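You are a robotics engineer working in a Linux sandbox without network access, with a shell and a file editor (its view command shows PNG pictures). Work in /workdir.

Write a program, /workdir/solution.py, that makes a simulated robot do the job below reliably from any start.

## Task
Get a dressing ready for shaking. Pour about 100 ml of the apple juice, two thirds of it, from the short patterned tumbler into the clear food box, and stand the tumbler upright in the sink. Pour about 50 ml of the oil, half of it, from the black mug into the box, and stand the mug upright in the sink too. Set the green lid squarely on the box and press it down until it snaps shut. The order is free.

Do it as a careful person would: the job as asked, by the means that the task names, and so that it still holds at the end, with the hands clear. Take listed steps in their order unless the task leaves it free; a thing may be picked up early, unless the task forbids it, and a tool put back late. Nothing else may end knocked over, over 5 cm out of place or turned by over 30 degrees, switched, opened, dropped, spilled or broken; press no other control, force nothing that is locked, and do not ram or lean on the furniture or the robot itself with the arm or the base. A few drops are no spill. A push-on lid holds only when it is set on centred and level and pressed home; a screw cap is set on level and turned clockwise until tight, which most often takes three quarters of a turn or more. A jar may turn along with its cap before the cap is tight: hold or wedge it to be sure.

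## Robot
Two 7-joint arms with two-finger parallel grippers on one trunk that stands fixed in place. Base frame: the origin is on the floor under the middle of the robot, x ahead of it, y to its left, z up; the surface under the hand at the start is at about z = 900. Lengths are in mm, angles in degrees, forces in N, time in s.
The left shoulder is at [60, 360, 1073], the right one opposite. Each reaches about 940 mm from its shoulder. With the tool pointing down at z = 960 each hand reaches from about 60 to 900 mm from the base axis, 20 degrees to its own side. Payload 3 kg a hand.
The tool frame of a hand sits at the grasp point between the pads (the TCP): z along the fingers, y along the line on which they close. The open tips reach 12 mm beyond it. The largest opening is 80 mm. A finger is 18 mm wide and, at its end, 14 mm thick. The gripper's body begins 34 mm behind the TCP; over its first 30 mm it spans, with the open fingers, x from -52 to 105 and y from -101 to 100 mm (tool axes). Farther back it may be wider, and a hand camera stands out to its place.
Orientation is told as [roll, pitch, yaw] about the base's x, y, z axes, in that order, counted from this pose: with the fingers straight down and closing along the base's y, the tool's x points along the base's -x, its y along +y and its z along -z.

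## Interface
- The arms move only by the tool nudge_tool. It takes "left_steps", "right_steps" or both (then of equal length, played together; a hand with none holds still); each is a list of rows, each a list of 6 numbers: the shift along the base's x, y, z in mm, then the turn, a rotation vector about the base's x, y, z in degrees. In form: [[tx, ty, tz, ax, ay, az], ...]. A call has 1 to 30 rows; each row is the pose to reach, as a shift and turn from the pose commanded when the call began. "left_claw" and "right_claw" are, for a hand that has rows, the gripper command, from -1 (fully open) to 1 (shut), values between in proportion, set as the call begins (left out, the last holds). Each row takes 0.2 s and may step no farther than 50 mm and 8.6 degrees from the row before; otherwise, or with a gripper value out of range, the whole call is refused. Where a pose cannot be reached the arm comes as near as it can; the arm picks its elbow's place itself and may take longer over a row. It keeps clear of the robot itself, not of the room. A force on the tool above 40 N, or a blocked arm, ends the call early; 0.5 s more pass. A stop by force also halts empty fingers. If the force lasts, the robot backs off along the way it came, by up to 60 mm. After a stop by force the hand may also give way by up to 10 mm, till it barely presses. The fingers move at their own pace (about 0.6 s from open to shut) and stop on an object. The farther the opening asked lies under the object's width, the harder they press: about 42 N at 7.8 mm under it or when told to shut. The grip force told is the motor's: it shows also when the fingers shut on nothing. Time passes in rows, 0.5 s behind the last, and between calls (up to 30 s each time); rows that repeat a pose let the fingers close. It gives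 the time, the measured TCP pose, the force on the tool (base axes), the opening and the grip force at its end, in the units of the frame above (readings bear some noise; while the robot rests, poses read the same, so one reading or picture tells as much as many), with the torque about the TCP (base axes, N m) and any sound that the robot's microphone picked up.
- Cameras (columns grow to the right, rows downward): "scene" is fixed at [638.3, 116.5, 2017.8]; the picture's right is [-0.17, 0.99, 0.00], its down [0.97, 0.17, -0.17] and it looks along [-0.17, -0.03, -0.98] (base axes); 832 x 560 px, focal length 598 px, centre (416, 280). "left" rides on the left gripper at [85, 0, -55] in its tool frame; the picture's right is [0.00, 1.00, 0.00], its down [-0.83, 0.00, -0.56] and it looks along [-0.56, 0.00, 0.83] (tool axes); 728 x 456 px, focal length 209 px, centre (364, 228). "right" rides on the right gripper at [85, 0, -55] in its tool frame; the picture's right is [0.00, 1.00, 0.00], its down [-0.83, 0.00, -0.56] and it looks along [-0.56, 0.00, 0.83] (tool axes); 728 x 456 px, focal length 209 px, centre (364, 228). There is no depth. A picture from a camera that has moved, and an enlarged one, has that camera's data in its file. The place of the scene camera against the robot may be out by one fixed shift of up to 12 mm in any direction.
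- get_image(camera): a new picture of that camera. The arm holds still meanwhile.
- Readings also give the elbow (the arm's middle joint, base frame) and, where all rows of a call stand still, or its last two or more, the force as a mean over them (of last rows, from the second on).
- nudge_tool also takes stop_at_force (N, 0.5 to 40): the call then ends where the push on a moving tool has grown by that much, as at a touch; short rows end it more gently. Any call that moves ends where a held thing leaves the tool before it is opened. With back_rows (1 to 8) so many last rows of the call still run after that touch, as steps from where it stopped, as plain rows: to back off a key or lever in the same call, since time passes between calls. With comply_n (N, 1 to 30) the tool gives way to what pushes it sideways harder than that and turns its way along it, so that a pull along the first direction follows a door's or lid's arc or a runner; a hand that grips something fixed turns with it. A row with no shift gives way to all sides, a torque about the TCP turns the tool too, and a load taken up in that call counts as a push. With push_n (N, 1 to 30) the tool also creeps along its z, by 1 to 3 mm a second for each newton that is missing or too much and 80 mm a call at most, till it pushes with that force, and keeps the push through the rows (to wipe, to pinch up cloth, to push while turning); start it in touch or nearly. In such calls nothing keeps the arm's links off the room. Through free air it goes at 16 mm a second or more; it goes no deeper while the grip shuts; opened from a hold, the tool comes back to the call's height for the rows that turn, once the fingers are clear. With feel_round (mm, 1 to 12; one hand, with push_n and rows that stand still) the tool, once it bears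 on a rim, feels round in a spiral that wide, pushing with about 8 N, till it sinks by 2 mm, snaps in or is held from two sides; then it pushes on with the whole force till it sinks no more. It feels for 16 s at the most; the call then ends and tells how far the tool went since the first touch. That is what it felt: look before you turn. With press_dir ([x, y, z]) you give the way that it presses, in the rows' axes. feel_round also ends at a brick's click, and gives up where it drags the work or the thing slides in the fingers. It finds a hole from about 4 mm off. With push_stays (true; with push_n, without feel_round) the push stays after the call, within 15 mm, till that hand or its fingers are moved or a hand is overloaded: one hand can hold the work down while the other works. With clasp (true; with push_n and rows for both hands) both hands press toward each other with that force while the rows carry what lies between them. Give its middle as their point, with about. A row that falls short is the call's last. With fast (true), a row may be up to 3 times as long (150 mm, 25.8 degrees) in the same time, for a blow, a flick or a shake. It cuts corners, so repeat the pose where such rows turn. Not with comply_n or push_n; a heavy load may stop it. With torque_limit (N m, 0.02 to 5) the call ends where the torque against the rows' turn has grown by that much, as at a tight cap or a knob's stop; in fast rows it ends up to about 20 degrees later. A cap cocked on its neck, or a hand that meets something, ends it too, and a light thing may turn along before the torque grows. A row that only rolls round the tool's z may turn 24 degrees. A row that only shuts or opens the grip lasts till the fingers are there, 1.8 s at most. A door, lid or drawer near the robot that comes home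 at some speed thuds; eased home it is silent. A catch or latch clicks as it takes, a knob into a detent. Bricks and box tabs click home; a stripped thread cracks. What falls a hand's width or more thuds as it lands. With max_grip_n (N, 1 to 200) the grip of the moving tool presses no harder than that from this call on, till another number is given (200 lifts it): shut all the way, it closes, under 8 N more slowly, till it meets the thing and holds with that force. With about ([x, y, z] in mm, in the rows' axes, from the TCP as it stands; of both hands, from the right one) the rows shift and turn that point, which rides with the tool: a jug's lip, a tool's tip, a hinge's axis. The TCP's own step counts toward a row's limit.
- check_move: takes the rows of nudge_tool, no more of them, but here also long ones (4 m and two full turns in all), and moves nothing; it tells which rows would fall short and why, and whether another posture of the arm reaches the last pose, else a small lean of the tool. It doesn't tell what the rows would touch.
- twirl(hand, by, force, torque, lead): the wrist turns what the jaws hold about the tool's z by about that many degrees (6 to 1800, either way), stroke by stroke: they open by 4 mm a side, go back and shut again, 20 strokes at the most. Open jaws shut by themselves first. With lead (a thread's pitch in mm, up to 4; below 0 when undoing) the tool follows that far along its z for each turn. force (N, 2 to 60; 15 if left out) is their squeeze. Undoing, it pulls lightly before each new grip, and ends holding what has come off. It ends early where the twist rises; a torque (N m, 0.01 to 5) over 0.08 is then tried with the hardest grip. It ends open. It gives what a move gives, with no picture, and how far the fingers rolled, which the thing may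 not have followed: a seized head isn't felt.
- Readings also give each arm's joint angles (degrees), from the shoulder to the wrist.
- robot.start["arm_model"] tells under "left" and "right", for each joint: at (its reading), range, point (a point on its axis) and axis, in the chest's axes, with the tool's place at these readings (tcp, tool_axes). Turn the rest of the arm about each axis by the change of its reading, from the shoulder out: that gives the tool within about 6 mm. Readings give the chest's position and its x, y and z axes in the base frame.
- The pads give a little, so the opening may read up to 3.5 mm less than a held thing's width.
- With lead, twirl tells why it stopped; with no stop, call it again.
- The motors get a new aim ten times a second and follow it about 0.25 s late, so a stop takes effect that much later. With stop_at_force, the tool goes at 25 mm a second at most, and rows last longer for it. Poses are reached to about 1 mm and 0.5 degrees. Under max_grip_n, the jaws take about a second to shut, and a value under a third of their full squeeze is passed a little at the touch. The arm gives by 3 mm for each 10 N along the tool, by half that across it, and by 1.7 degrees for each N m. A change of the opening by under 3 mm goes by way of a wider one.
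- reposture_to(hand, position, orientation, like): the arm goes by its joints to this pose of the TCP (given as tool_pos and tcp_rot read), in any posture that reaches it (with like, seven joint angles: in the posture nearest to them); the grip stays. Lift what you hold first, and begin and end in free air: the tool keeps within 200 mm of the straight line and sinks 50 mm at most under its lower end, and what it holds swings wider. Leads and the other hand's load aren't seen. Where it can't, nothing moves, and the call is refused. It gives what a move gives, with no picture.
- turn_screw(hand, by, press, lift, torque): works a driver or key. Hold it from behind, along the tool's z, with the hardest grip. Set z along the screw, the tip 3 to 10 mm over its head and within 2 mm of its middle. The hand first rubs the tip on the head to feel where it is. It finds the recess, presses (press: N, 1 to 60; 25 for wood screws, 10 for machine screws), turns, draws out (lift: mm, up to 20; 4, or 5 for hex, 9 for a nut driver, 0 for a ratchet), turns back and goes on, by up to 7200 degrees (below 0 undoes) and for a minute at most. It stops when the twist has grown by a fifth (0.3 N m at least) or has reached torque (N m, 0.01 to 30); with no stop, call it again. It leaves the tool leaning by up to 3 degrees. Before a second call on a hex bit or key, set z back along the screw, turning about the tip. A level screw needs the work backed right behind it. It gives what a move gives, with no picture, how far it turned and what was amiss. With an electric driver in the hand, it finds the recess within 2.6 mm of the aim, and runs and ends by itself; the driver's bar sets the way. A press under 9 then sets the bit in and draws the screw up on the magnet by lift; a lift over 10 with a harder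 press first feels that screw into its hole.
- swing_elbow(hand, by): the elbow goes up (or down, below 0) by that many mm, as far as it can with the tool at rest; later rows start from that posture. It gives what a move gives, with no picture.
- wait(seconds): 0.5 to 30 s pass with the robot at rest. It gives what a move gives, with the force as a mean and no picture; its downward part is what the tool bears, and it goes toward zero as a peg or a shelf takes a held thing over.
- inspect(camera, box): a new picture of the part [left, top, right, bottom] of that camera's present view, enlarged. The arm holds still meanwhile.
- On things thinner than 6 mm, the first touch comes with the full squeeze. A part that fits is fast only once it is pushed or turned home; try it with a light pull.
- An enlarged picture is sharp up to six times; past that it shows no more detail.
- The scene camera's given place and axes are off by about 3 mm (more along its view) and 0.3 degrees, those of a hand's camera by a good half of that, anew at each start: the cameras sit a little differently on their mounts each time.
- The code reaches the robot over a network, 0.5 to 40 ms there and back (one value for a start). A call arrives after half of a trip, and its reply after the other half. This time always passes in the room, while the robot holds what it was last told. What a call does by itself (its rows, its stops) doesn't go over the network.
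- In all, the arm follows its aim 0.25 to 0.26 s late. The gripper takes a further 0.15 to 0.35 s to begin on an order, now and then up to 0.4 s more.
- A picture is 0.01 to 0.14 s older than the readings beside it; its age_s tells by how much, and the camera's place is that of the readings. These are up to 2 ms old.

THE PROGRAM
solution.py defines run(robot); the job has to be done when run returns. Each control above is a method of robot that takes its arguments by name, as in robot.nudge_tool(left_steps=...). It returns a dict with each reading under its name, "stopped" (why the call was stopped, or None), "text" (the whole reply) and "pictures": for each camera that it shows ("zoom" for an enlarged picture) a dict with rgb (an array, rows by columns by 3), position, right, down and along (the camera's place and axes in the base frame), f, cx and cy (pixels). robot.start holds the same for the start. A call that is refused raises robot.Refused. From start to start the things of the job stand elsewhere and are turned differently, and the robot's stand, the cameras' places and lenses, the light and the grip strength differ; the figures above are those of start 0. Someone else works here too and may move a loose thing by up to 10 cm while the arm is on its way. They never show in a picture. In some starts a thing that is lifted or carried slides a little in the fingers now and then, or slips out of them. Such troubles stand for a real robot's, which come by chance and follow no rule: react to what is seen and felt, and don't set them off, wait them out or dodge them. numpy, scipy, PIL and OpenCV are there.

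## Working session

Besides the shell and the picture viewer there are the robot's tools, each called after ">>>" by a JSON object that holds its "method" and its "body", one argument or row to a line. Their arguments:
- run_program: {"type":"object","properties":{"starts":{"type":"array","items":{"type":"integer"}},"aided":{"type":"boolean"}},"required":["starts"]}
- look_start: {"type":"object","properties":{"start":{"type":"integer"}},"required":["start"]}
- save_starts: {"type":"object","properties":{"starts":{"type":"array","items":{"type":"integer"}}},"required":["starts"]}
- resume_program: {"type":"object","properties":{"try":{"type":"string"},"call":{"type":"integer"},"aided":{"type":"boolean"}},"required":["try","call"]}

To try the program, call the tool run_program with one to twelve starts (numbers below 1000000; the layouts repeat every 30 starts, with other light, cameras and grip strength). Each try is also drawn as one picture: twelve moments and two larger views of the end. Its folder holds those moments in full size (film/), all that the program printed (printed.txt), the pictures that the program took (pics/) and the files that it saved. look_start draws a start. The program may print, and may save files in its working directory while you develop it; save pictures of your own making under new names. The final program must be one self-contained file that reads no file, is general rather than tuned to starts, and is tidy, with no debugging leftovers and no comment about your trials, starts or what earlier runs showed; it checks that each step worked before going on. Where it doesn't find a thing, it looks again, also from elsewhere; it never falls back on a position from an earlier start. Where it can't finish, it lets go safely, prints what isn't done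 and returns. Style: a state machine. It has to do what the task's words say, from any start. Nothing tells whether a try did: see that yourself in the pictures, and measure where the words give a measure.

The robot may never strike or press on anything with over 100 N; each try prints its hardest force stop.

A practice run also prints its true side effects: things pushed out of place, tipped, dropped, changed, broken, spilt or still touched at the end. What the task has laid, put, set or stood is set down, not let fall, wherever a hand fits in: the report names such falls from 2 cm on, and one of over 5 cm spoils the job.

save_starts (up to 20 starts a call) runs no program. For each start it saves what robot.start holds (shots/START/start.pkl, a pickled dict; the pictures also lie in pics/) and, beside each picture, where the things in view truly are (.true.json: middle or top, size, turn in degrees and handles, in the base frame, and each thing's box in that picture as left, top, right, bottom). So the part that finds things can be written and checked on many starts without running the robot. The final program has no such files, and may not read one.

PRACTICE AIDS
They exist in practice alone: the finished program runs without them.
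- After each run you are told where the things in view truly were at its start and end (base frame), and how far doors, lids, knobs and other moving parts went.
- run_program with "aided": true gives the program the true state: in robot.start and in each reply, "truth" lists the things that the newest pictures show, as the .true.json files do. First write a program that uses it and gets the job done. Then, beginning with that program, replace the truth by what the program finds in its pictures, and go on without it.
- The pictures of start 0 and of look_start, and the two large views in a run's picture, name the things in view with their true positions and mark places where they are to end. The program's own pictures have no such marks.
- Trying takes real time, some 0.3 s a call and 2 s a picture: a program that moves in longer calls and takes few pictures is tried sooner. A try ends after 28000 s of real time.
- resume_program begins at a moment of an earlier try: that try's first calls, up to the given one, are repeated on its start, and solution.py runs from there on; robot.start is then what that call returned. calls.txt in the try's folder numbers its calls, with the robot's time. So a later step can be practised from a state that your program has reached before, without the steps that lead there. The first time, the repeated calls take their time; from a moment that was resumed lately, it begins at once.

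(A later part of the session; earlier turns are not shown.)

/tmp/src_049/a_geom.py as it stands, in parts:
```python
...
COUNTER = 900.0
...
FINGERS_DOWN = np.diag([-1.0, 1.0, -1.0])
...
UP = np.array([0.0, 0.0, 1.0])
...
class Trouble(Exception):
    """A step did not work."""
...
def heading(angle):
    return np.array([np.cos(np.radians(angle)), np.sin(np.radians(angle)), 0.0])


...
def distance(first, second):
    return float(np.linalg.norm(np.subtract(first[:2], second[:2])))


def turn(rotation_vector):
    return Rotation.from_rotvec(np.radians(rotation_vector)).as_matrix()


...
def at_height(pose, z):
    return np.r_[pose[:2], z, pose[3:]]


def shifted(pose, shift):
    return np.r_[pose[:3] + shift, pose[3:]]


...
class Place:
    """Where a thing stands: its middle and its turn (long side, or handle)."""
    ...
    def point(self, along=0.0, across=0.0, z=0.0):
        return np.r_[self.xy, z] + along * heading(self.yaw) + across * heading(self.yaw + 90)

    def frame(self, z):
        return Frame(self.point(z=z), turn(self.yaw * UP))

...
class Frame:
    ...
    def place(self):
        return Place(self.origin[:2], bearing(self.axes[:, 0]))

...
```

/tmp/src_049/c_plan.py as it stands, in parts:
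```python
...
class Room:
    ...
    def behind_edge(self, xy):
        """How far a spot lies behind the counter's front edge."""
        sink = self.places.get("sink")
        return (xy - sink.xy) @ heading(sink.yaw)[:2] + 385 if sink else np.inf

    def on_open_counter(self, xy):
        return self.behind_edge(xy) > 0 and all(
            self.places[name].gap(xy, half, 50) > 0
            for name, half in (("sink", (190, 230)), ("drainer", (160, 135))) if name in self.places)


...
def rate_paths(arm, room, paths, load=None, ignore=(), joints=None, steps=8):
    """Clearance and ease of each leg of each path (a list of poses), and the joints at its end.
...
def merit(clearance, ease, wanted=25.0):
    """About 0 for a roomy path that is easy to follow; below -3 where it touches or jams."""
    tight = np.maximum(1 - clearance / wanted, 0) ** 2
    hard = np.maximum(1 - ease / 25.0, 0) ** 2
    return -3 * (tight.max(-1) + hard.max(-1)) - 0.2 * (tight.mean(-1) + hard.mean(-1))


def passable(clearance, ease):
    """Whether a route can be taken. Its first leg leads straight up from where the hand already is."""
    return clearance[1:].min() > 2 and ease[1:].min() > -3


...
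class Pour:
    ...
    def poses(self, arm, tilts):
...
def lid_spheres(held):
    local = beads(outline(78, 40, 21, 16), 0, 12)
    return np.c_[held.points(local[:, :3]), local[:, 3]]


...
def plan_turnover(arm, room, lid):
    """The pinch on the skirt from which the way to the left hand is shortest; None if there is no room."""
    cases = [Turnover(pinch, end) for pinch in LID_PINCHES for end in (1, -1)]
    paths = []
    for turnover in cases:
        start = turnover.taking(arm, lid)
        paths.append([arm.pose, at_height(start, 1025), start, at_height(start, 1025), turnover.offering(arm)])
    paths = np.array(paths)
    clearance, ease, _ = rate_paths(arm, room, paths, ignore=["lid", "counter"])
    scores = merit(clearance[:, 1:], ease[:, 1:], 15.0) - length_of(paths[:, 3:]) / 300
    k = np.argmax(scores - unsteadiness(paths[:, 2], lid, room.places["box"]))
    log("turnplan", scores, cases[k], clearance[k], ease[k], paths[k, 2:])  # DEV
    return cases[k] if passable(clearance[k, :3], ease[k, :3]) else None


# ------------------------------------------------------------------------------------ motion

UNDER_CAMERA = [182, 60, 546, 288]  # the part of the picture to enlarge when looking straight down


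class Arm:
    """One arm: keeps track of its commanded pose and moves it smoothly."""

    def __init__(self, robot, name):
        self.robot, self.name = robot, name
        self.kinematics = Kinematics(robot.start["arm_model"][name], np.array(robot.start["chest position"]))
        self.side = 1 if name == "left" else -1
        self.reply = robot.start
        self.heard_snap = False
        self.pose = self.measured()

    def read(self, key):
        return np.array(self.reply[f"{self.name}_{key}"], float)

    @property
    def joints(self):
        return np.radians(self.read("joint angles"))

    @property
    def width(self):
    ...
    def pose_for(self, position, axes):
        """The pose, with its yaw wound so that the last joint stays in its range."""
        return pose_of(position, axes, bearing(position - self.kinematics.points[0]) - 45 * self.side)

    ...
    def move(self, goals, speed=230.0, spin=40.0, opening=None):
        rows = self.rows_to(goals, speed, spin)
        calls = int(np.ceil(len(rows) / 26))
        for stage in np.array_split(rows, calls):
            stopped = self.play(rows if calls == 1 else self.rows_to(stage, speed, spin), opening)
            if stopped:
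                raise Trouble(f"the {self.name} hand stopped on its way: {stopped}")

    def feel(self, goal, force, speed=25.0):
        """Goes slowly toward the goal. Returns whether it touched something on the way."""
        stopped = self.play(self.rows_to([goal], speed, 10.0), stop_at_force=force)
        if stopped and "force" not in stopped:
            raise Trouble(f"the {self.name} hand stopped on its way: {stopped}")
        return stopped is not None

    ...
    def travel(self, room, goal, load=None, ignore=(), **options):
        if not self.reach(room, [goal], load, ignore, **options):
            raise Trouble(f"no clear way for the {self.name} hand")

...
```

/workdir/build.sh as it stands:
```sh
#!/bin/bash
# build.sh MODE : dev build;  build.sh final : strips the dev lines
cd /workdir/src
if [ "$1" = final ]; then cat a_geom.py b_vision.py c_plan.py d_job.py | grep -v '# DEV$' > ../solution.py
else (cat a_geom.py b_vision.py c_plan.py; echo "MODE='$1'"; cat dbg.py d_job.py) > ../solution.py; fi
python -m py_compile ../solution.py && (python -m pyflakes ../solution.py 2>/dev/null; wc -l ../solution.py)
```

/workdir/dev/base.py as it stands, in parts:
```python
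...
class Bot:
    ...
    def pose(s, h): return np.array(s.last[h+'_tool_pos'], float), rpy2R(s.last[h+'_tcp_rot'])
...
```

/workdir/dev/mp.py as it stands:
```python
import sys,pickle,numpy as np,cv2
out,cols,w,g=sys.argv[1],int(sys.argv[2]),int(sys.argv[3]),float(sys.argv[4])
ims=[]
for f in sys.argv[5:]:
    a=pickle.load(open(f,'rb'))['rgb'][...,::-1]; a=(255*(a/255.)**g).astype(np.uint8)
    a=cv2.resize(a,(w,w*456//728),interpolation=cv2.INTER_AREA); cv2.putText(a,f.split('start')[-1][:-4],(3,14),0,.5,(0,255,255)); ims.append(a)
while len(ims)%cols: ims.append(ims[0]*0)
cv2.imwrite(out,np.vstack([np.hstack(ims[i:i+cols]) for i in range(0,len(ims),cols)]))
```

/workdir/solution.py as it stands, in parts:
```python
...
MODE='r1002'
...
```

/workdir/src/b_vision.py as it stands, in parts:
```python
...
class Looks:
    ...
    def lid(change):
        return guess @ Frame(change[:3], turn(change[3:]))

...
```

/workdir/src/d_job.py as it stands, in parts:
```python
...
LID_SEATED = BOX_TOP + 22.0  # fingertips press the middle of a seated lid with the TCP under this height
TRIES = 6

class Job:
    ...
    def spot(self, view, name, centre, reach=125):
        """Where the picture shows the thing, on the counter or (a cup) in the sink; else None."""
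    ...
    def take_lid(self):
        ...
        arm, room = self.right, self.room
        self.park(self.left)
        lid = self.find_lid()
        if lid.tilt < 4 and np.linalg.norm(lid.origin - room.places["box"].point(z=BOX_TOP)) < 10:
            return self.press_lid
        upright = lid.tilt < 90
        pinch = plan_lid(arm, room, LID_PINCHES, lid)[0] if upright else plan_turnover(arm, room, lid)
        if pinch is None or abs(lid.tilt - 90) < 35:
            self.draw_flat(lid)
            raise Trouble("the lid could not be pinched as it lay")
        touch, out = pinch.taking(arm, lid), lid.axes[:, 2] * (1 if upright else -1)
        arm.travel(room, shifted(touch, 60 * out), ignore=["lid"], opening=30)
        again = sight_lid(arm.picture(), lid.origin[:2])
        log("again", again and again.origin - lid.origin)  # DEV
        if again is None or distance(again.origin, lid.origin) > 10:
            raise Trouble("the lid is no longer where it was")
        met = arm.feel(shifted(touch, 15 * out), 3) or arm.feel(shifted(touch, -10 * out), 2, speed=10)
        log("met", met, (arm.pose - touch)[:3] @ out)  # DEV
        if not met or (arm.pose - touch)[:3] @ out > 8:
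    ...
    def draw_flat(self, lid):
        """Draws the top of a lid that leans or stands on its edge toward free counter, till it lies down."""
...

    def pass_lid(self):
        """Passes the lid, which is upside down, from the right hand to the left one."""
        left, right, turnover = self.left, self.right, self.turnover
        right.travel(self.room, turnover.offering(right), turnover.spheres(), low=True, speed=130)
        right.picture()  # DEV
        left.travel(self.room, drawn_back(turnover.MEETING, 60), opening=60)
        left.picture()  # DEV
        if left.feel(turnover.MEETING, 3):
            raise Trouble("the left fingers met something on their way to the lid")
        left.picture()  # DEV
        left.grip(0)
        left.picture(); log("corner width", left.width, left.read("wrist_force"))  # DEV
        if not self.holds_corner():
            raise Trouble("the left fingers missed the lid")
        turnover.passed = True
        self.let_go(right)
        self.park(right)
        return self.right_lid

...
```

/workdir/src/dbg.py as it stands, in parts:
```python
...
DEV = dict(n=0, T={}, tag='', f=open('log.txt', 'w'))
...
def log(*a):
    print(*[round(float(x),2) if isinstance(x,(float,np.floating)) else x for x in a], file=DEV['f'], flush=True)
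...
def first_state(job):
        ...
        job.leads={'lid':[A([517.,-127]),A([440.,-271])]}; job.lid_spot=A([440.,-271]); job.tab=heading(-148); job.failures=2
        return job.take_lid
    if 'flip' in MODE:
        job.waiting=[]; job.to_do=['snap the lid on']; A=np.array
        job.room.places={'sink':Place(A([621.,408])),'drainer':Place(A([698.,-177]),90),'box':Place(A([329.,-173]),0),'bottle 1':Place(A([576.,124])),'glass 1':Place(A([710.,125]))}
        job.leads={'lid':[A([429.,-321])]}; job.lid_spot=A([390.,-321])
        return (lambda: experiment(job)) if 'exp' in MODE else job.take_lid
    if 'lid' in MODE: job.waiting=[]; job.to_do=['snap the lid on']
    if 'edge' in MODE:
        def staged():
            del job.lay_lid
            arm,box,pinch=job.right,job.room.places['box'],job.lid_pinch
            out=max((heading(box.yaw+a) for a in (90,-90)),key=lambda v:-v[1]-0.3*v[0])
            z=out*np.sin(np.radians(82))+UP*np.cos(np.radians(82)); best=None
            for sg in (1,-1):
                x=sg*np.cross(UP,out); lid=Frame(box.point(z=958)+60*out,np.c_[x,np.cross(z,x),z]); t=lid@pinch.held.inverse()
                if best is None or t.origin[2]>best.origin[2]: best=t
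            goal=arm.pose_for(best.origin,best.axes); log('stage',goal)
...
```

```bash
cd /workdir; python - <<'E'
p='src/c_plan.py'; s=open(p).read()
old='''    return cases[k] if passable(clearance[k, :3], ease[k, :3]) else None


# ------------------------------------------------------------------------------------ motion
'''
new='''    return cases[k] if passable(clearance[k, :3], ease[k, :3]) else None


def plan_slide(arm, room, lid, home):
    """Where shut fingers bear on a lid that lies hemmed in, and the shift that frees it. home is a free spot."""

    def freedom(shift):
        stops = [Place(lid.origin[:2] + part * shift[:2], lid.place.yaw) for part in (0.3, 0.6, 1)]
        gaps = [room.clearance(lid_spheres(stop.frame(COUNTER + 45)), ["lid", "counter"]) for stop in stops]
        end = stops[-1].xy
        safe = room.on_open_counter(end) and room.behind_edge(end) > 90
        return sum(gaps) - 0.2 * distance(end, home) if safe else -np.inf

    shift = max((110 * heading(toward) for toward in range(0, 360, 15)), key=freedom)
    starts = np.array([arm.pose_for(lid.place.point(along, 0, COUNTER + 29), turn(yaw * UP) @ FINGERS_DOWN)
                       for along in (-45, 0, 45) for yaw in range(0, 360, 15)])
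    paths = [[arm.pose, at_height(start, 1025), start, shifted(start, shift)] for start in starts]
    clearance, ease, _ = rate_paths(arm, room, paths, ignore=["lid", "counter"])
    k = np.argmax(merit(clearance[:, 1:], ease[:, 1:], 15.0) + (starts[:, :3] - lid.origin) @ shift / 5000)
    log("slideplan", shift, starts[k], clearance[k], ease[k])  # DEV
    if freedom(shift) == -np.inf or not passable(clearance[k], ease[k]):
        raise Trouble("no room to slide the lid out")
    return starts[k], shift


# ------------------------------------------------------------------------------------ motion
'''
assert old in s; s=s.replace(old,new); open(p,'w').write(s)

p='src/d_job.py'; s=open(p).read()
old='''            self.draw_flat(lid)
            raise Trouble("the lid could not be pinched as it lay")
'''
new='''            free = self.draw_flat if lid.origin[2] > COUNTER + 25 else self.slide_out
            free(lid)
            raise Trouble("the lid could not be pinched as it lay")
'''
assert old in s; s=s.replace(old,new)
old='''    def pass_lid(self):
'''
new='''    def slide_out(self, lid):
        """Slides a lid that lies hemmed in onto free counter, with shut fingers in its hollow."""
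        arm = self.right
        start, shift = plan_slide(arm, self.room, lid, self.lid_spot)
        arm.travel(self.room, shifted(start, 70 * UP), ignore=["lid"], opening=0)
        if arm.feel(shifted(start, 12 * UP), 3) or not arm.feel(at_height(start, COUNTER + 10), 2, speed=10):
            raise Trouble("the fingers did not meet the lid where they should")
        log("slide touch", arm.pose)  # DEV
        arm.move([shifted(arm.pose, -UP)])
        arm.feel(shifted(arm.pose, shift), 8)
        log("slide end", arm.pose)  # DEV
        self.leads["lid"] = [arm.pose[:2], lid.origin[:2]]

    def pass_lid(self):
'''
assert old in s; s=s.replace(old,new)
s=s.replace('TRIES = 6','TRIES = 8')
open(p,'w').write(s)
E
./build.sh r1002
```

```text
1680 ../solution.py
```

>>> {"method": "resume_program", "body": {
  "try": "051_start1002",
  "call": 100,
  "aided": true
}}

```text
start 1002: the program ran to its end; ended at 517 s after 54 calls; force stops 0; side effects: none; picture: runs/053_start1002/film.png
truly, at the start (base frame, mm): patterned tumbler middle [702.0, 109.0, 946.0], turned -78.0 degrees; food box middle [441.0, -91.0, 930.0], turned -148.0 degrees; sink bowl top [671.0, 458.0, 750.0], turned -90.0 degrees; mug middle [411.0, 399.0, 941.0], turned -14.0 degrees; beer bottle middle [626.0, 174.0, 1004.0], turned -90.0 degrees; dish drainer middle [748.0, -127.0, 950.0], turned -90.0 degrees; dish brush middle [539.0, 125.0, 922.0], turned -24.0 degrees; table fork middle [499.0, 212.0, 907.0], turned -17.0 degrees; lid middle [440.0, -271.0, 913.0], turned -90.0 degrees; mixer tap spout middle [879.0, 578.0, 1170.0], turned to 24.0 degrees (shut 0.0, open 60.0); tall glass middle [760.0, 175.0, 964.0], turned -82.0 degrees
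truly, at the end (base frame, mm): patterned tumbler middle [591.0, 393.0, 796.0], turned -52.0 degrees; food box middle [443.0, -83.0, 930.0], turned -150.0 degrees; sink bowl top [671.0, 458.0, 750.0], turned -90.0 degrees; mug middle [609.0, 547.0, 791.0], turned -133.0 degrees; table fork middle [499.0, 212.0, 907.0], turned -17.0 degrees; beer bottle middle [626.0, 174.0, 1004.0], turned -90.0 degrees; sink plug middle [415.0, 680.0, 913.0], turned -90.0 degrees
truly, parts that move: mixer tap spout turns from 0 (shut) to 60 (open) degrees: 24 at the start, 24 to 24 on the way, 24 at the end; relief valve slides from 0 (shut) to 8 (open) mm: -0 at the start, -0 to -0 on the way, -0 at the end; sprayer plunger slides from 0 (shut) to 85 (open) mm: 0 at the start, 0 to 0 on the way, 0 at the end; thumb lever turns from 0 (shut) to 14 (open) degrees: -0 at the start, -0 to -0 on the way, -0 at the end
take_lid: the fingers did not meet the lid where they should
take_lid: the lid could not be pinched as it lay
All done.
```

```bash
cd /workdir; grep -v "^travel" runs/053_start1002/log.txt | cut -c1-190; python dev/mp.py /tmp/m.png 4 360 0.8 $(ls runs/053_start1002/*.pkl | tail -n +5 | head -12)
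```

```text
== take_lid 410.2
   seen 1 lid [ 517.3 -127. ] 48.86 score 40.61 939.05 err (array([ 1.3,  1. , -0.1]), 41)
lidplan (LidPinch(side=-1, sense=-1), Place(xy=array([441., -91.]), yaw=212.0)) [ 47.1   2.7   6.5  55.4 112.1  89.2  96.6  70. ] [57.2 53.8 54.1 42.6 37.8 33.6 23.8 17.6]
again [ 0.7 -1.9 -0.7]
met True 31.51
== recover_lid 432.0
== take_lid 437.2
   seen 6 lid [ 530.6 -144.9] 49.49 score 8.53 914.41 err (array([1.6, 0.1, 0.5]), 3)
lidplan (LidPinch(side=-1, sense=-1), Place(xy=array([441., -91.]), yaw=212.0)) [ 72.4 -22.1 -22.1  98.  112.1  89.2  96.6  70. ] [50.3 43.6 44.1 42.6 37.8 33.5 23.8 17.7]
slideplan [-55.  -95.3   0. ] [ 501.3 -179.1  929.   135.     0.     0. ] [73.3 15.  21.1] [38.  32.9 18.1]
slide touch [ 499.9 -180.8  933.7  135.     0.2    0. ]
slide end [ 444.9 -276.1  932.7  135.     0.2    0. ]
== recover_lid 458.9
== take_lid 464.7
   seen 9 lid [ 467.5 -245.2] 48.99 score 3.99 915.28 err (array([ 0.5,  1.8, -0. ]), 3)
lidplan (LidPinch(side=1, sense=-1), Place(xy=array([441., -91.]), yaw=212.0)) [ 97.3  30.   34.9 105.1 134.6  89.2  96.6  70. ] [28.9 31.  31.6 36.9 36.9 32.6 22.6 16.3]
again [ 0.5 -1.1  1.2]
met True -0.18
lid touch -0.18
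lid width 10.9 LidPinch(side=1, sense=-1)
== lay_lid 481.1
lidplan (LidPinch(side=1, sense=-1), Place(xy=array([441., -91.]), yaw=212.0)) [ 46.3  40.4  46.3 105.1 134.6  89.2  96.6  70. ] [32.7 32.1 32.7 36.9 36.9 32.6 22.6 16.3]
   seen 11 box [442.5 -86.8] 30.6 score 0.51 900.0 err [ 0.5  0.2 -0.4]
   seen 11 lid [404.1  17.2] -147.84 score 0.66 1.49 err (array([1.1, 1.2, 0.2]), 1)
lid set 1.21
   LID-BOX 12 a -6.7 v -5.3 z 968.0 dyaw -1.0 tilt 9 lidyaw 30.0
== seat_lid 493.8
pushed 0.0 False
   moved food box [442. -87. 930.] -> [443. -83. 930.] -150.0 tilt 0
   LID-BOX 13 a 0.0 v 0.0 z 961.0 dyaw 0.0 tilt 0 lidyaw 30.0
== press_lid 504.4
  NOTE t 511.6 ['heard: snap'] stopped in row 22 (right hand): the force on the tool changed by as much as was asked; the [443.  -87.2 976.5]
pressed 14 976.5 True
   LID-BOX 14 a 0.0 v 0.0 z 959.0 dyaw 0.0 tilt 0 lidyaw 30.0
== finish 513.1
```

View /tmp/m.png

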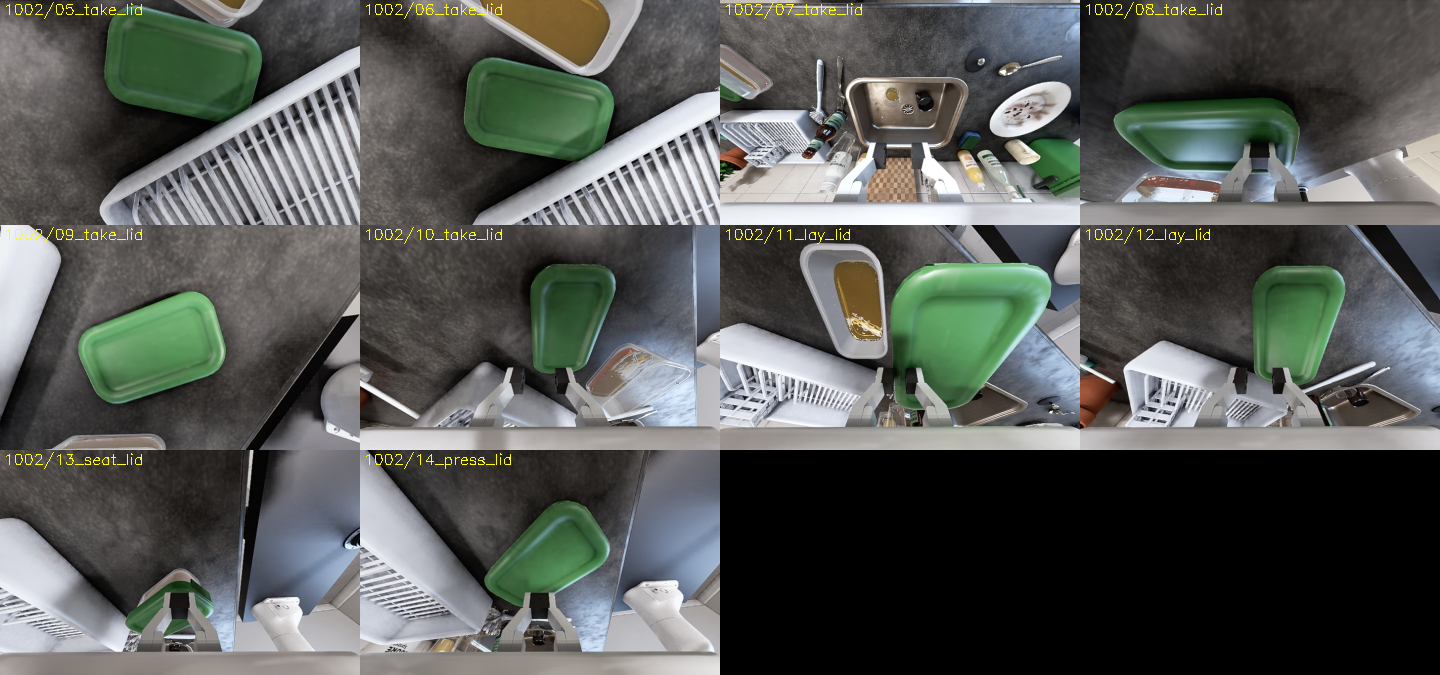

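```bash
cd /workdir; python - <<'E'
p='src/dbg.py'; s=open(p).read()
old="    if 'edge' in MODE:\n"
new='''    if 'drop' in MODE:
        rng=np.random.default_rng(int(job.left.pose[0]*10)+7); arm=job.right; orig=arm.play; st=dict(n=2)
        def play(poses,opening=None,**o):
            if DEV['tag']=='lay_lid' and st['n'] and job.lid_pinch and not o and opening is None and len(poses)>6 and rng.random()<0.65:
                k=int(rng.integers(1,len(poses)-2)); st['n']-=1
                r=orig(poses[:k])
                if r: return r
                log('STAGED DROP at',poses[k]); orig(poses[k:k+3],18.0); return 'staged drop'
            return orig(poses,opening,**o)
        arm.play=play
'''+old
s=s.replace(old,new,1); open(p,'w').write(s)
E
./build.sh lid_drop
```

```text
1690 ../solution.py
```

>>> {"method": "run_program", "body": {
  "starts": [0,2,4,5,6,12,15,17,19,21,24,28],
  "aided": true
}}

```text
start 0: the program ran to its end; ended at 316 s after 185 calls; force stops 0; side effects: none; picture: runs/054_start0/film.png
truly, at the start (base frame, mm): patterned tumbler middle [752.0, 59.0, 946.0], turned -78.0 degrees; food box middle [477.0, -135.0, 930.0], turned 19.0 degrees; sink bowl top [721.0, 408.0, 750.0], turned -90.0 degrees; mug middle [379.0, 406.0, 941.0], turned -174.0 degrees; beer bottle middle [676.0, 124.0, 1004.0], turned -90.0 degrees; table fork middle [549.0, 162.0, 907.0], turned -17.0 degrees; lid middle [490.0, -321.0, 913.0], turned -90.0 degrees; dish drainer middle [798.0, -177.0, 950.0], turned -90.0 degrees; mixer tap spout middle [929.0, 528.0, 1170.0], turned to 24.0 degrees (shut 0.0, open 60.0); dish brush middle [589.0, 75.0, 922.0], turned -24.0 degrees; tall glass middle [810.0, 125.0, 964.0], turned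 -82.0 degrees; sink plug middle [465.0, 630.0, 913.0], turned -90.0 degrees
truly, at the end (base frame, mm): patterned tumbler middle [752.0, 59.0, 946.0], turned -78.0 degrees; food box middle [483.0, -140.0, 930.0], turned 15.0 degrees; sink bowl top [721.0, 408.0, 750.0], turned -90.0 degrees; mug middle [379.0, 406.0, 941.0], turned -174.0 degrees; sink plug middle [465.0, 630.0, 913.0], turned -90.0 degrees; table fork middle [549.0, 162.0, 907.0], turned -17.0 degrees
truly, parts that move: mixer tap spout turns from 0 (shut) to 60 (open) degrees: 24 at the start, 24 to 24 on the way, 24 at the end; soap pump slides from 0 (shut) to 11 (open) mm: -0 at the start, -0 to -0 on the way, -0 at the end; relief valve slides from 0 (shut) to 8 (open) mm: -0 at the start, -0 to -0 on the way, -0 at the end; sprayer plunger slides from 0 (shut) to 85 (open) mm: 0 at the start, 0 to 0 on the way, 0 at the end; thumb lever turns from 0 (shut) to 14 (open) degrees: -0 at the start, -0 to -0 on the way, -0 at the end
take_lid: the right hand stopped on its way: stopped in row 5 (right hand): the held thing left the tool; the commanded pose is now the measured one
lay_lid: the right hand stopped on its way: staged drop
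lay_lid: the right hand stopped on its way: stopped in row 9 (right hand): the held thing left the tool; the commanded pose is now the measured one
take_lid: the lid could not be pinched as it lay
lay_lid: the right hand stopped on its way: stopped in row 13 (right hand): the held thing left the tool; the commanded pose is now the measured one
lay_lid: the right hand stopped on its way: staged drop
lay_lid: the right hand stopped on its way: stopped in row 4 (right hand): the held thing left the tool; the commanded pose is now the measured one
All done.

start 2: the program ran to its end; ended at 157 s after 95 calls; force stops 0; side effects: food box was pushed out of place; picture: runs/054_start2/film.png
truly, at the start (base frame, mm): patterned tumbler middle [752.0, 109.0, 946.0], turned -78.0 degrees; food box middle [582.0, -79.0, 930.0], turned 86.0 degrees; sink bowl top [721.0, 458.0, 750.0], turned -90.0 degrees; mug middle [377.0, 363.0, 941.0], turned 124.0 degrees; table fork middle [549.0, 212.0, 907.0], turned -17.0 degrees; beer bottle middle [676.0, 174.0, 1004.0], turned -90.0 degrees; lid middle [490.0, -271.0, 913.0], turned -90.0 degrees; dish brush middle [589.0, 125.0, 922.0], turned -24.0 degrees; dish drainer middle [798.0, -127.0, 950.0], turned -90.0 degrees; sink plug middle [465.0, 680.0, 913.0], turned -90.0 degrees; tall glass middle [810.0, 175.0, 964.0], turned -82.0 degrees
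truly, at the end (base frame, mm): patterned tumbler middle [752.0, 109.0, 946.0], turned -78.0 degrees; food box middle [544.0, -26.0, 930.0], turned 66.0 degrees; sink bowl top [721.0, 458.0, 750.0], turned -90.0 degrees; mug middle [377.0, 363.0, 941.0], turned 124.0 degrees; table fork middle [549.0, 212.0, 907.0], turned -17.0 degrees; sink plug middle [465.0, 680.0, 913.0], turned -90.0 degrees; beer bottle middle [676.0, 174.0, 1004.0], turned -90.0 degrees
truly, parts that move: relief valve slides from 0 (shut) to 8 (open) mm: -0 at the start, -0 to -0 on the way, -0 at the end; sprayer plunger slides from 0 (shut) to 85 (open) mm: 0 at the start, 0 to 0 on the way, 0 at the end; soap pump slides from 0 (shut) to 11 (open) mm: -0 at the start, -0 to -0 on the way, -0 at the end
lay_lid: the right hand stopped on its way: staged drop
lay_lid: the right hand stopped on its way: staged drop
take_lid: the lid could not be pinched as it lay
take_lid: the lid could not be pinched as it lay
lay_lid: the box is no longer where it was
All done.

start 4: the program ran to its end; ended at 96 s after 52 calls; force stops 0; side effects: none; picture: runs/054_start4/film.png
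truly, at the start (base frame, mm): patterned tumbler middle [652.0, 109.0, 946.0], turned -78.0 degrees; food box middle [287.0, -76.0, 930.0], turned 80.0 degrees; sink bowl top [621.0, 458.0, 750.0], turned -90.0 degrees; mug middle [371.0, 403.0, 941.0], turned -7.0 degrees; beer bottle middle [576.0, 174.0, 1004.0], turned -90.0 degrees; dish drainer middle [698.0, -127.0, 950.0], turned -90.0 degrees; mixer tap spout middle [829.0, 578.0, 1170.0], turned to 24.0 degrees (shut 0.0, open 60.0); dish brush middle [489.0, 125.0, 922.0], turned -24.0 degrees; table fork middle [449.0, 212.0, 907.0], turned -17.0 degrees; tall glass middle [710.0, 175.0, 964.0], turned -82.0 degrees; lid middle [390.0, -271.0, 913.0], turned -90.0 degrees; soap pump middle [868.0, 227.0, 1056.0], slid to -0.0 (shut 0.0, open 11.0)
truly, at the end (base frame, mm): patterned tumbler middle [652.0, 109.0, 946.0], turned -78.0 degrees; food box middle [288.0, -78.0, 930.0], turned 80.0 degrees; sink bowl top [621.0, 458.0, 750.0], turned -90.0 degrees; mug middle [371.0, 403.0, 941.0], turned -7.0 degrees; beer bottle middle [576.0, 174.0, 1004.0], turned -90.0 degrees; table fork middle [449.0, 212.0, 907.0], turned -17.0 degrees; mixer tap spout middle [829.0, 578.0, 1170.0], turned to 24.0 degrees (shut 0.0, open 60.0); sink plug middle [365.0, 680.0, 913.0], turned -90.0 degrees; funnel middle [605.0, -665.0, 962.0], turned -90.0 degrees; tall glass middle [710.0, 175.0, 964.0], turned -82.0 degrees
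truly, parts that move: mixer tap spout turns from 0 (shut) to 60 (open) degrees: 24 at the start, 24 to 24 on the way, 24 at the end; soap pump slides from 0 (shut) to 11 (open) mm: -0 at the start, -0 to -0 on the way, -0 at the end; relief valve slides from 0 (shut) to 8 (open) mm: -0 at the start, -0 to -0 on the way, -0 at the end; sprayer plunger slides from 0 (shut) to 85 (open) mm: 0 at the start, 0 to 0 on the way, 0 at the end; thumb lever turns from 0 (shut) to 14 (open) degrees: -0 at the start, -0 to -0 on the way, -0 at the end
lay_lid: the right hand stopped on its way: staged drop
All done.

start 5: the program ran to its end; ended at 119 s after 68 calls; force stops 0; side effects: none; picture: runs/054_start5/film.png
truly, at the start (base frame, mm): patterned tumbler middle [752.0, 109.0, 946.0], turned -78.0 degrees; food box middle [505.0, -72.0, 930.0], turned -150.0 degrees; sink bowl top [721.0, 458.0, 750.0], turned -90.0 degrees; mug middle [464.0, 457.0, 941.0], turned -150.0 degrees; beer bottle middle [676.0, 174.0, 1004.0], turned -90.0 degrees; table fork middle [549.0, 212.0, 907.0], turned -17.0 degrees; dish brush middle [589.0, 125.0, 922.0], turned -24.0 degrees; lid middle [490.0, -271.0, 913.0], turned -90.0 degrees; tall glass middle [810.0, 175.0, 964.0], turned -82.0 degrees
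truly, at the end (base frame, mm): patterned tumbler middle [752.0, 109.0, 946.0], turned -78.0 degrees; food box middle [510.0, -78.0, 930.0], turned -151.0 degrees; sink bowl top [721.0, 458.0, 750.0], turned -90.0 degrees; mug middle [464.0, 457.0, 941.0], turned -150.0 degrees; table fork middle [549.0, 212.0, 907.0], turned -17.0 degrees; sink plug middle [465.0, 680.0, 913.0], turned -90.0 degrees; beer bottle middle [676.0, 174.0, 1004.0], turned -90.0 degrees
truly, parts that move: relief valve slides from 0 (shut) to 8 (open) mm: -0 at the start, -0 to -0 on the way, -0 at the end; sprayer plunger slides from 0 (shut) to 85 (open) mm: 0 at the start, 0 to 0 on the way, 0 at the end; thumb lever turns from 0 (shut) to 14 (open) degrees: -0 at the start, -0 to -0 on the way, -0 at the end
lay_lid: the right hand stopped on its way: staged drop
lay_lid: the right hand stopped on its way: staged drop
All done.

start 6: the program ran to its end; ended at 105 s after 83 calls; force stops 0; side effects: none; picture: runs/054_start6/film.png
truly, at the start (base frame, mm): patterned tumbler middle [752.0, 9.0, 946.0], turned -78.0 degrees; food box middle [480.0, -150.0, 930.0], turned -90.0 degrees; sink bowl top [721.0, 358.0, 750.0], turned -90.0 degrees; mug middle [394.0, 289.0, 941.0], turned -45.0 degrees; lid middle [490.0, -371.0, 913.0], turned -90.0 degrees; beer bottle middle [676.0, 74.0, 1004.0], turned -90.0 degrees; dish brush middle [589.0, 25.0, 922.0], turned -24.0 degrees; dish drainer middle [798.0, -227.0, 950.0], turned -90.0 degrees; table fork middle [549.0, 112.0, 907.0], turned -17.0 degrees
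truly, at the end (base frame, mm): patterned tumbler middle [752.0, 9.0, 946.0], turned -78.0 degrees; food box middle [480.0, -150.0, 930.0], turned -90.0 degrees; sink bowl top [721.0, 358.0, 750.0], turned -90.0 degrees; mug middle [394.0, 289.0, 941.0], turned -45.0 degrees; sink plug middle [465.0, 580.0, 913.0], turned -90.0 degrees; spoon middle [475.0, 750.0, 909.0], turned -78.0 degrees
truly, parts that move: soap pump slides from 0 (shut) to 11 (open) mm: -0 at the start, -0 to -0 on the way, -0 at the end; relief valve slides from 0 (shut) to 8 (open) mm: -0 at the start, -0 to -0 on the way, -0 at the end; sprayer plunger slides from 0 (shut) to 85 (open) mm: 0 at the start, 0 to 0 on the way, 0 at the end
lay_lid: the right hand stopped on its way: staged drop
take_lid: the lid could not be pinched as it lay
take_lid: the lid could not be pinched as it lay
take_lid: the lid could not be pinched as it lay
take_lid: the lid could not be pinched as it lay
take_lid: the lid could not be pinched as it lay
take_lid: the lid could not be pinched as it lay
take_lid: the lid could not be pinched as it lay
take_lid: the lid could not be pinched as it lay
Not done: snap the lid on

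start 12: the program ran to its end; ended at 173 s after 103 calls; force stops 0; side effects: none; picture: runs/054_start12/film.png
truly, at the start (base frame, mm): patterned tumbler middle [702.0, 109.0, 946.0], turned -78.0 degrees; food box middle [441.0, -91.0, 930.0], turned -148.0 degrees; sink bowl top [671.0, 458.0, 750.0], turned -90.0 degrees; mug middle [411.0, 399.0, 941.0], turned -14.0 degrees; lid middle [440.0, -271.0, 913.0], turned -90.0 degrees; beer bottle middle [626.0, 174.0, 1004.0], turned -90.0 degrees; table fork middle [499.0, 212.0, 907.0], turned -17.0 degrees; mixer tap spout middle [879.0, 578.0, 1170.0], turned to 24.0 degrees (shut 0.0, open 60.0); dish brush middle [539.0, 125.0, 922.0], turned -24.0 degrees; dish drainer middle [748.0, -127.0, 950.0], turned -90.0 degrees; tall glass middle [760.0, 175.0, 964.0], turned -82.0 degrees
truly, at the end (base frame, mm): patterned tumbler middle [702.0, 109.0, 946.0], turned -78.0 degrees; food box middle [441.0, -93.0, 930.0], turned -150.0 degrees; sink bowl top [671.0, 458.0, 750.0], turned -90.0 degrees; mug middle [411.0, 399.0, 941.0], turned -14.0 degrees; table fork middle [499.0, 212.0, 907.0], turned -17.0 degrees; beer bottle middle [626.0, 174.0, 1004.0], turned -90.0 degrees; sink plug middle [415.0, 680.0, 913.0], turned -90.0 degrees
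truly, parts that move: mixer tap spout turns from 0 (shut) to 60 (open) degrees: 24 at the start, 24 to 24 on the way, 24 at the end; relief valve slides from 0 (shut) to 8 (open) mm: -0 at the start, -0 to -0 on the way, -0 at the end; soap pump slides from 0 (shut) to 11 (open) mm: -0 at the start, -0 to -0 on the way, -0 at the end; sprayer plunger slides from 0 (shut) to 85 (open) mm: 0 at the start, 0 to 0 on the way, 0 at the end
lay_lid: the right hand stopped on its way: staged drop
take_lid: the lid could not be pinched as it lay
lay_lid: the right hand stopped on its way: staged drop
lay_lid: the right hand stopped on its way: stopped in row 7 (right hand): the held thing left the tool; the commanded pose is now the measured one
All done.

start 15: the program ran to its end; ended at 124 s after 65 calls; force stops 0; side effects: none; picture: runs/054_start15/film.png
truly, at the start (base frame, mm): patterned tumbler middle [702.0, 59.0, 946.0], turned -78.0 degrees; food box middle [483.0, -134.0, 930.0], turned 96.0 degrees; sink bowl top [671.0, 408.0, 750.0], turned -90.0 degrees; mug middle [334.0, 407.0, 941.0], turned 76.0 degrees; lid middle [440.0, -321.0, 913.0], turned -90.0 degrees; beer bottle middle [626.0, 124.0, 1004.0], turned -90.0 degrees; table fork middle [499.0, 162.0, 907.0], turned -17.0 degrees; dish drainer middle [748.0, -177.0, 950.0], turned -90.0 degrees; tall glass middle [760.0, 125.0, 964.0], turned -82.0 degrees; dish brush middle [539.0, 75.0, 922.0], turned -24.0 degrees; soap pump middle [918.0, 177.0, 1056.0], slid to -0.0 (shut 0.0, open 11.0); mixer tap spout middle [879.0, 528.0, 1170.0], turned to 24.0 degrees (shut 0.0, open 60.0); pump collar middle [922.0, 180.0, 973.0], turned -86.0 degrees; tall glass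 middle [860.0, 128.0, 964.0], turned -65.0 degrees
truly, at the end (base frame, mm): patterned tumbler middle [702.0, 59.0, 946.0], turned -78.0 degrees; food box middle [485.0, -131.0, 930.0], turned 93.0 degrees; sink bowl top [671.0, 408.0, 750.0], turned -90.0 degrees; mug middle [334.0, 407.0, 941.0], turned 76.0 degrees; sink plug middle [415.0, 630.0, 913.0], turned -90.0 degrees; table fork middle [499.0, 162.0, 907.0], turned -17.0 degrees; beer bottle middle [626.0, 124.0, 1004.0], turned -90.0 degrees; mixer tap spout middle [879.0, 528.0, 1170.0], turned to 24.0 degrees (shut 0.0, open 60.0)
truly, parts that move: soap pump slides from 0 (shut) to 11 (open) mm: -0 at the start, -0 to -0 on the way, -0 at the end; mixer tap spout turns from 0 (shut) to 60 (open) degrees: 24 at the start, 24 to 24 on the way, 24 at the end; relief valve slides from 0 (shut) to 8 (open) mm: -0 at the start, -0 to -0 on the way, -0 at the end; sprayer plunger slides from 0 (shut) to 85 (open) mm: 0 at the start, 0 to 0 on the way, 0 at the end
lay_lid: the right hand stopped on its way: staged drop
press_lid: the lid does not snap
All done.

start 17: the program ran to its end; ended at 72 s after 34 calls; force stops 0; side effects: none; picture: runs/054_start17/film.png
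truly, at the start (base frame, mm): patterned tumbler middle [702.0, 109.0, 946.0], turned -78.0 degrees; food box middle [498.0, -58.0, 930.0], turned 8.0 degrees; sink bowl top [671.0, 458.0, 750.0], turned -90.0 degrees; mug middle [340.0, 409.0, 941.0], turned 74.0 degrees; beer bottle middle [626.0, 174.0, 1004.0], turned -90.0 degrees; table fork middle [499.0, 212.0, 907.0], turned -17.0 degrees; lid middle [440.0, -271.0, 913.0], turned -90.0 degrees; dish drainer middle [748.0, -127.0, 950.0], turned -90.0 degrees; dish brush middle [539.0, 125.0, 922.0], turned -24.0 degrees; tall glass middle [760.0, 175.0, 964.0], turned -82.0 degrees; sprayer pump head middle [689.0, -422.0, 945.0], turned -5.0 degrees; relief valve middle [678.0, -513.0, 960.0], slid to -0.0 (shut 0.0, open 8.0)
truly, at the end (base frame, mm): patterned tumbler middle [702.0, 109.0, 946.0], turned -78.0 degrees; food box middle [500.0, -54.0, 930.0], turned 6.0 degrees; sink bowl top [671.0, 458.0, 750.0], turned -90.0 degrees; table fork middle [499.0, 212.0, 907.0], turned -17.0 degrees; beer bottle middle [626.0, 174.0, 1004.0], turned -90.0 degrees; sink plug middle [415.0, 680.0, 913.0], turned -90.0 degrees
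truly, parts that move: relief valve slides from 0 (shut) to 8 (open) mm: -0 at the start, -0 to -0 on the way, -0 at the end; soap pump slides from 0 (shut) to 11 (open) mm: -0 at the start, -0 to -0 on the way, -0 at the end; sprayer plunger slides from 0 (shut) to 85 (open) mm: 0 at the start, 0 to 0 on the way, 0 at the end
All done.

start 19: the program ran to its end; ended at 71 s after 34 calls; force stops 0; side effects: none; picture: runs/054_start19/film.png
truly, at the start (base frame, mm): patterned tumbler middle [652.0, 59.0, 946.0], turned -78.0 degrees; food box middle [432.0, -124.0, 930.0], turned 159.0 degrees; sink bowl top [621.0, 408.0, 750.0], turned -90.0 degrees; mug middle [359.0, 513.0, 941.0], turned -28.0 degrees; beer bottle middle [576.0, 124.0, 1004.0], turned -90.0 degrees; table fork middle [449.0, 162.0, 907.0], turned -17.0 degrees; dish brush middle [489.0, 75.0, 922.0], turned -24.0 degrees; tall glass middle [710.0, 125.0, 964.0], turned -82.0 degrees; dish drainer middle [698.0, -177.0, 950.0], turned -90.0 degrees; lid middle [390.0, -321.0, 913.0], turned -90.0 degrees
truly, at the end (base frame, mm): patterned tumbler middle [652.0, 59.0, 946.0], turned -78.0 degrees; food box middle [434.0, -129.0, 930.0], turned 160.0 degrees; sink bowl top [621.0, 408.0, 750.0], turned -90.0 degrees; mug middle [359.0, 513.0, 941.0], turned -28.0 degrees; sink plug middle [365.0, 630.0, 913.0], turned -90.0 degrees; mixer tap spout middle [829.0, 528.0, 1170.0], turned to 24.0 degrees (shut 0.0, open 60.0); beer bottle middle [576.0, 124.0, 1004.0], turned -90.0 degrees; table fork middle [449.0, 162.0, 907.0], turned -17.0 degrees; relief valve middle [628.0, -563.0, 960.0], slid to -0.0 (shut 0.0, open 8.0); funnel middle [605.0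, -715.0, 962.0], turned -90.0 degrees
truly, parts that move: relief valve slides from 0 (shut) to 8 (open) mm: -0 at the start, -0 to -0 on the way, -0 at the end; mixer tap spout turns from 0 (shut) to 60 (open) degrees: 24 at the start, 24 to 24 on the way, 24 at the end; soap pump slides from 0 (shut) to 11 (open) mm: -0 at the start, -0 to -0 on the way, -0 at the end; sprayer plunger slides from 0 (shut) to 85 (open) mm: 0 at the start, 0 to 0 on the way, 0 at the end; thumb lever turns from 0 (shut) to 14 (open) degrees: -0 at the start, -0 to -0 on the way, -0 at the end
All done.

start 21: the program ran to its end; ended at 118 s after 68 calls; force stops 0; side effects: none; picture: runs/054_start21/film.png
truly, at the start (base frame, mm): patterned tumbler middle [752.0, 109.0, 946.0], turned -78.0 degrees; food box middle [531.0, -88.0, 930.0], turned 35.0 degrees; sink bowl top [721.0, 458.0, 750.0], turned -90.0 degrees; mug middle [417.0, 527.0, 941.0], turned 4.0 degrees; table fork middle [549.0, 212.0, 907.0], turned -17.0 degrees; beer bottle middle [676.0, 174.0, 1004.0], turned -90.0 degrees; dish brush middle [589.0, 125.0, 922.0], turned -24.0 degrees; lid middle [490.0, -271.0, 913.0], turned -90.0 degrees
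truly, at the end (base frame, mm): patterned tumbler middle [752.0, 109.0, 946.0], turned -78.0 degrees; food box middle [536.0, -88.0, 930.0], turned 35.0 degrees; sink bowl top [721.0, 458.0, 750.0], turned -90.0 degrees; mug middle [417.0, 527.0, 941.0], turned 4.0 degrees; table fork middle [549.0, 212.0, 907.0], turned -17.0 degrees; sink plug middle [465.0, 680.0, 913.0], turned -90.0 degrees; beer bottle middle [676.0, 174.0, 1004.0], turned -90.0 degrees
truly, parts that move: relief valve slides from 0 (shut) to 8 (open) mm: -0 at the start, -0 to -0 on the way, -0 at the end; sprayer plunger slides from 0 (shut) to 85 (open) mm: 0 at the start, 0 to 0 on the way, 0 at the end; thumb lever turns from 0 (shut) to 14 (open) degrees: -0 at the start, -0 to -0 on the way, -0 at the end
lay_lid: the right hand stopped on its way: staged drop
lay_lid: the right hand stopped on its way: staged drop
All done.

start 24: the program ran to its end; ended at 95 s after 52 calls; force stops 0; side effects: none; picture: runs/054_start24/film.png
truly, at the start (base frame, mm): patterned tumbler middle [702.0, 59.0, 946.0], turned -78.0 degrees; food box middle [438.0, -133.0, 930.0], turned 94.0 degrees; sink bowl top [671.0, 408.0, 750.0], turned -90.0 degrees; mug middle [372.0, 424.0, 941.0], turned 99.0 degrees; beer bottle middle [626.0, 124.0, 1004.0], turned -90.0 degrees; dish drainer middle [748.0, -177.0, 950.0], turned -90.0 degrees; lid middle [440.0, -321.0, 913.0], turned -90.0 degrees; table fork middle [499.0, 162.0, 907.0], turned -17.0 degrees; tall glass middle [760.0, 125.0, 964.0], turned -82.0 degrees; mixer tap spout middle [879.0, 528.0, 1170.0], turned to 24.0 degrees (shut 0.0, open 60.0); dish brush middle [539.0, 75.0, 922.0], turned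 -24.0 degrees; soap pump middle [918.0, 177.0, 1056.0], slid to -0.0 (shut 0.0, open 11.0)
truly, at the end (base frame, mm): patterned tumbler middle [702.0, 59.0, 946.0], turned -78.0 degrees; food box middle [441.0, -136.0, 930.0], turned 93.0 degrees; sink bowl top [671.0, 408.0, 750.0], turned -90.0 degrees; mug middle [372.0, 424.0, 941.0], turned 99.0 degrees; sink plug middle [415.0, 630.0, 913.0], turned -90.0 degrees; table fork middle [499.0, 162.0, 907.0], turned -17.0 degrees; beer bottle middle [626.0, 124.0, 1004.0], turned -90.0 degrees; mixer tap spout middle [879.0, 528.0, 1170.0], turned to 24.0 degrees (shut 0.0, open 60.0)
truly, parts that move: mixer tap spout turns from 0 (shut) to 60 (open) degrees: 24 at the start, 24 to 24 on the way, 24 at the end; soap pump slides from 0 (shut) to 11 (open) mm: -0 at the start, -0 to -0 on the way, -0 at the end; relief valve slides from 0 (shut) to 8 (open) mm: -0 at the start, -0 to -0 on the way, -0 at the end; sprayer plunger slides from 0 (shut) to 85 (open) mm: 0 at the start, 0 to 0 on the way, 0 at the end; thumb lever turns from 0 (shut) to 14 (open) degrees: -0 at the start, -0 to -0 on the way, -0 at the end
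lay_lid: the right hand stopped on its way: staged drop
All done.

start 28: the program ran to its end; ended at 142 s after 80 calls; force stops 0; side effects: none; picture: runs/054_start28/film.png
truly, at the start (base frame, mm): patterned tumbler middle [802.0, 59.0, 946.0], turned -78.0 degrees; food box middle [572.0, -141.0, 930.0], turned 11.0 degrees; sink bowl top [771.0, 408.0, 750.0], turned -90.0 degrees; mug middle [468.0, 360.0, 941.0], turned 127.0 degrees; lid middle [540.0, -321.0, 913.0], turned -90.0 degrees; table fork middle [599.0, 162.0, 907.0], turned -17.0 degrees; beer bottle middle [726.0, 124.0, 1004.0], turned -90.0 degrees; dish brush middle [639.0, 75.0, 922.0], turned -24.0 degrees; dish drainer middle [848.0, -177.0, 950.0], turned -90.0 degrees; sink plug middle [515.0, 630.0, 913.0], turned -90.0 degrees; tall glass middle [860.0, 125.0, 964.0], turned -82.0 degrees
truly, at the end (base frame, mm): patterned tumbler middle [802.0, 59.0, 946.0], turned -78.0 degrees; food box middle [578.0, -148.0, 930.0], turned 10.0 degrees; sink bowl top [771.0, 408.0, 750.0], turned -90.0 degrees; mug middle [468.0, 360.0, 941.0], turned 127.0 degrees; sink plug middle [515.0, 630.0, 913.0], turned -90.0 degrees; table fork middle [599.0, 162.0, 907.0], turned -17.0 degrees
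truly, parts that move: relief valve slides from 0 (shut) to 8 (open) mm: -0 at the start, -0 to -0 on the way, -0 at the end; sprayer plunger slides from 0 (shut) to 85 (open) mm: 0 at the start, 0 to 0 on the way, 0 at the end; thumb lever turns from 0 (shut) to 14 (open) degrees: -0 at the start, -0 to -0 on the way, -0 at the end
lay_lid: the right hand stopped on its way: staged drop
lay_lid: the right hand stopped on its way: staged drop
take_lid: the lid could not be pinched as it lay
All done.
```

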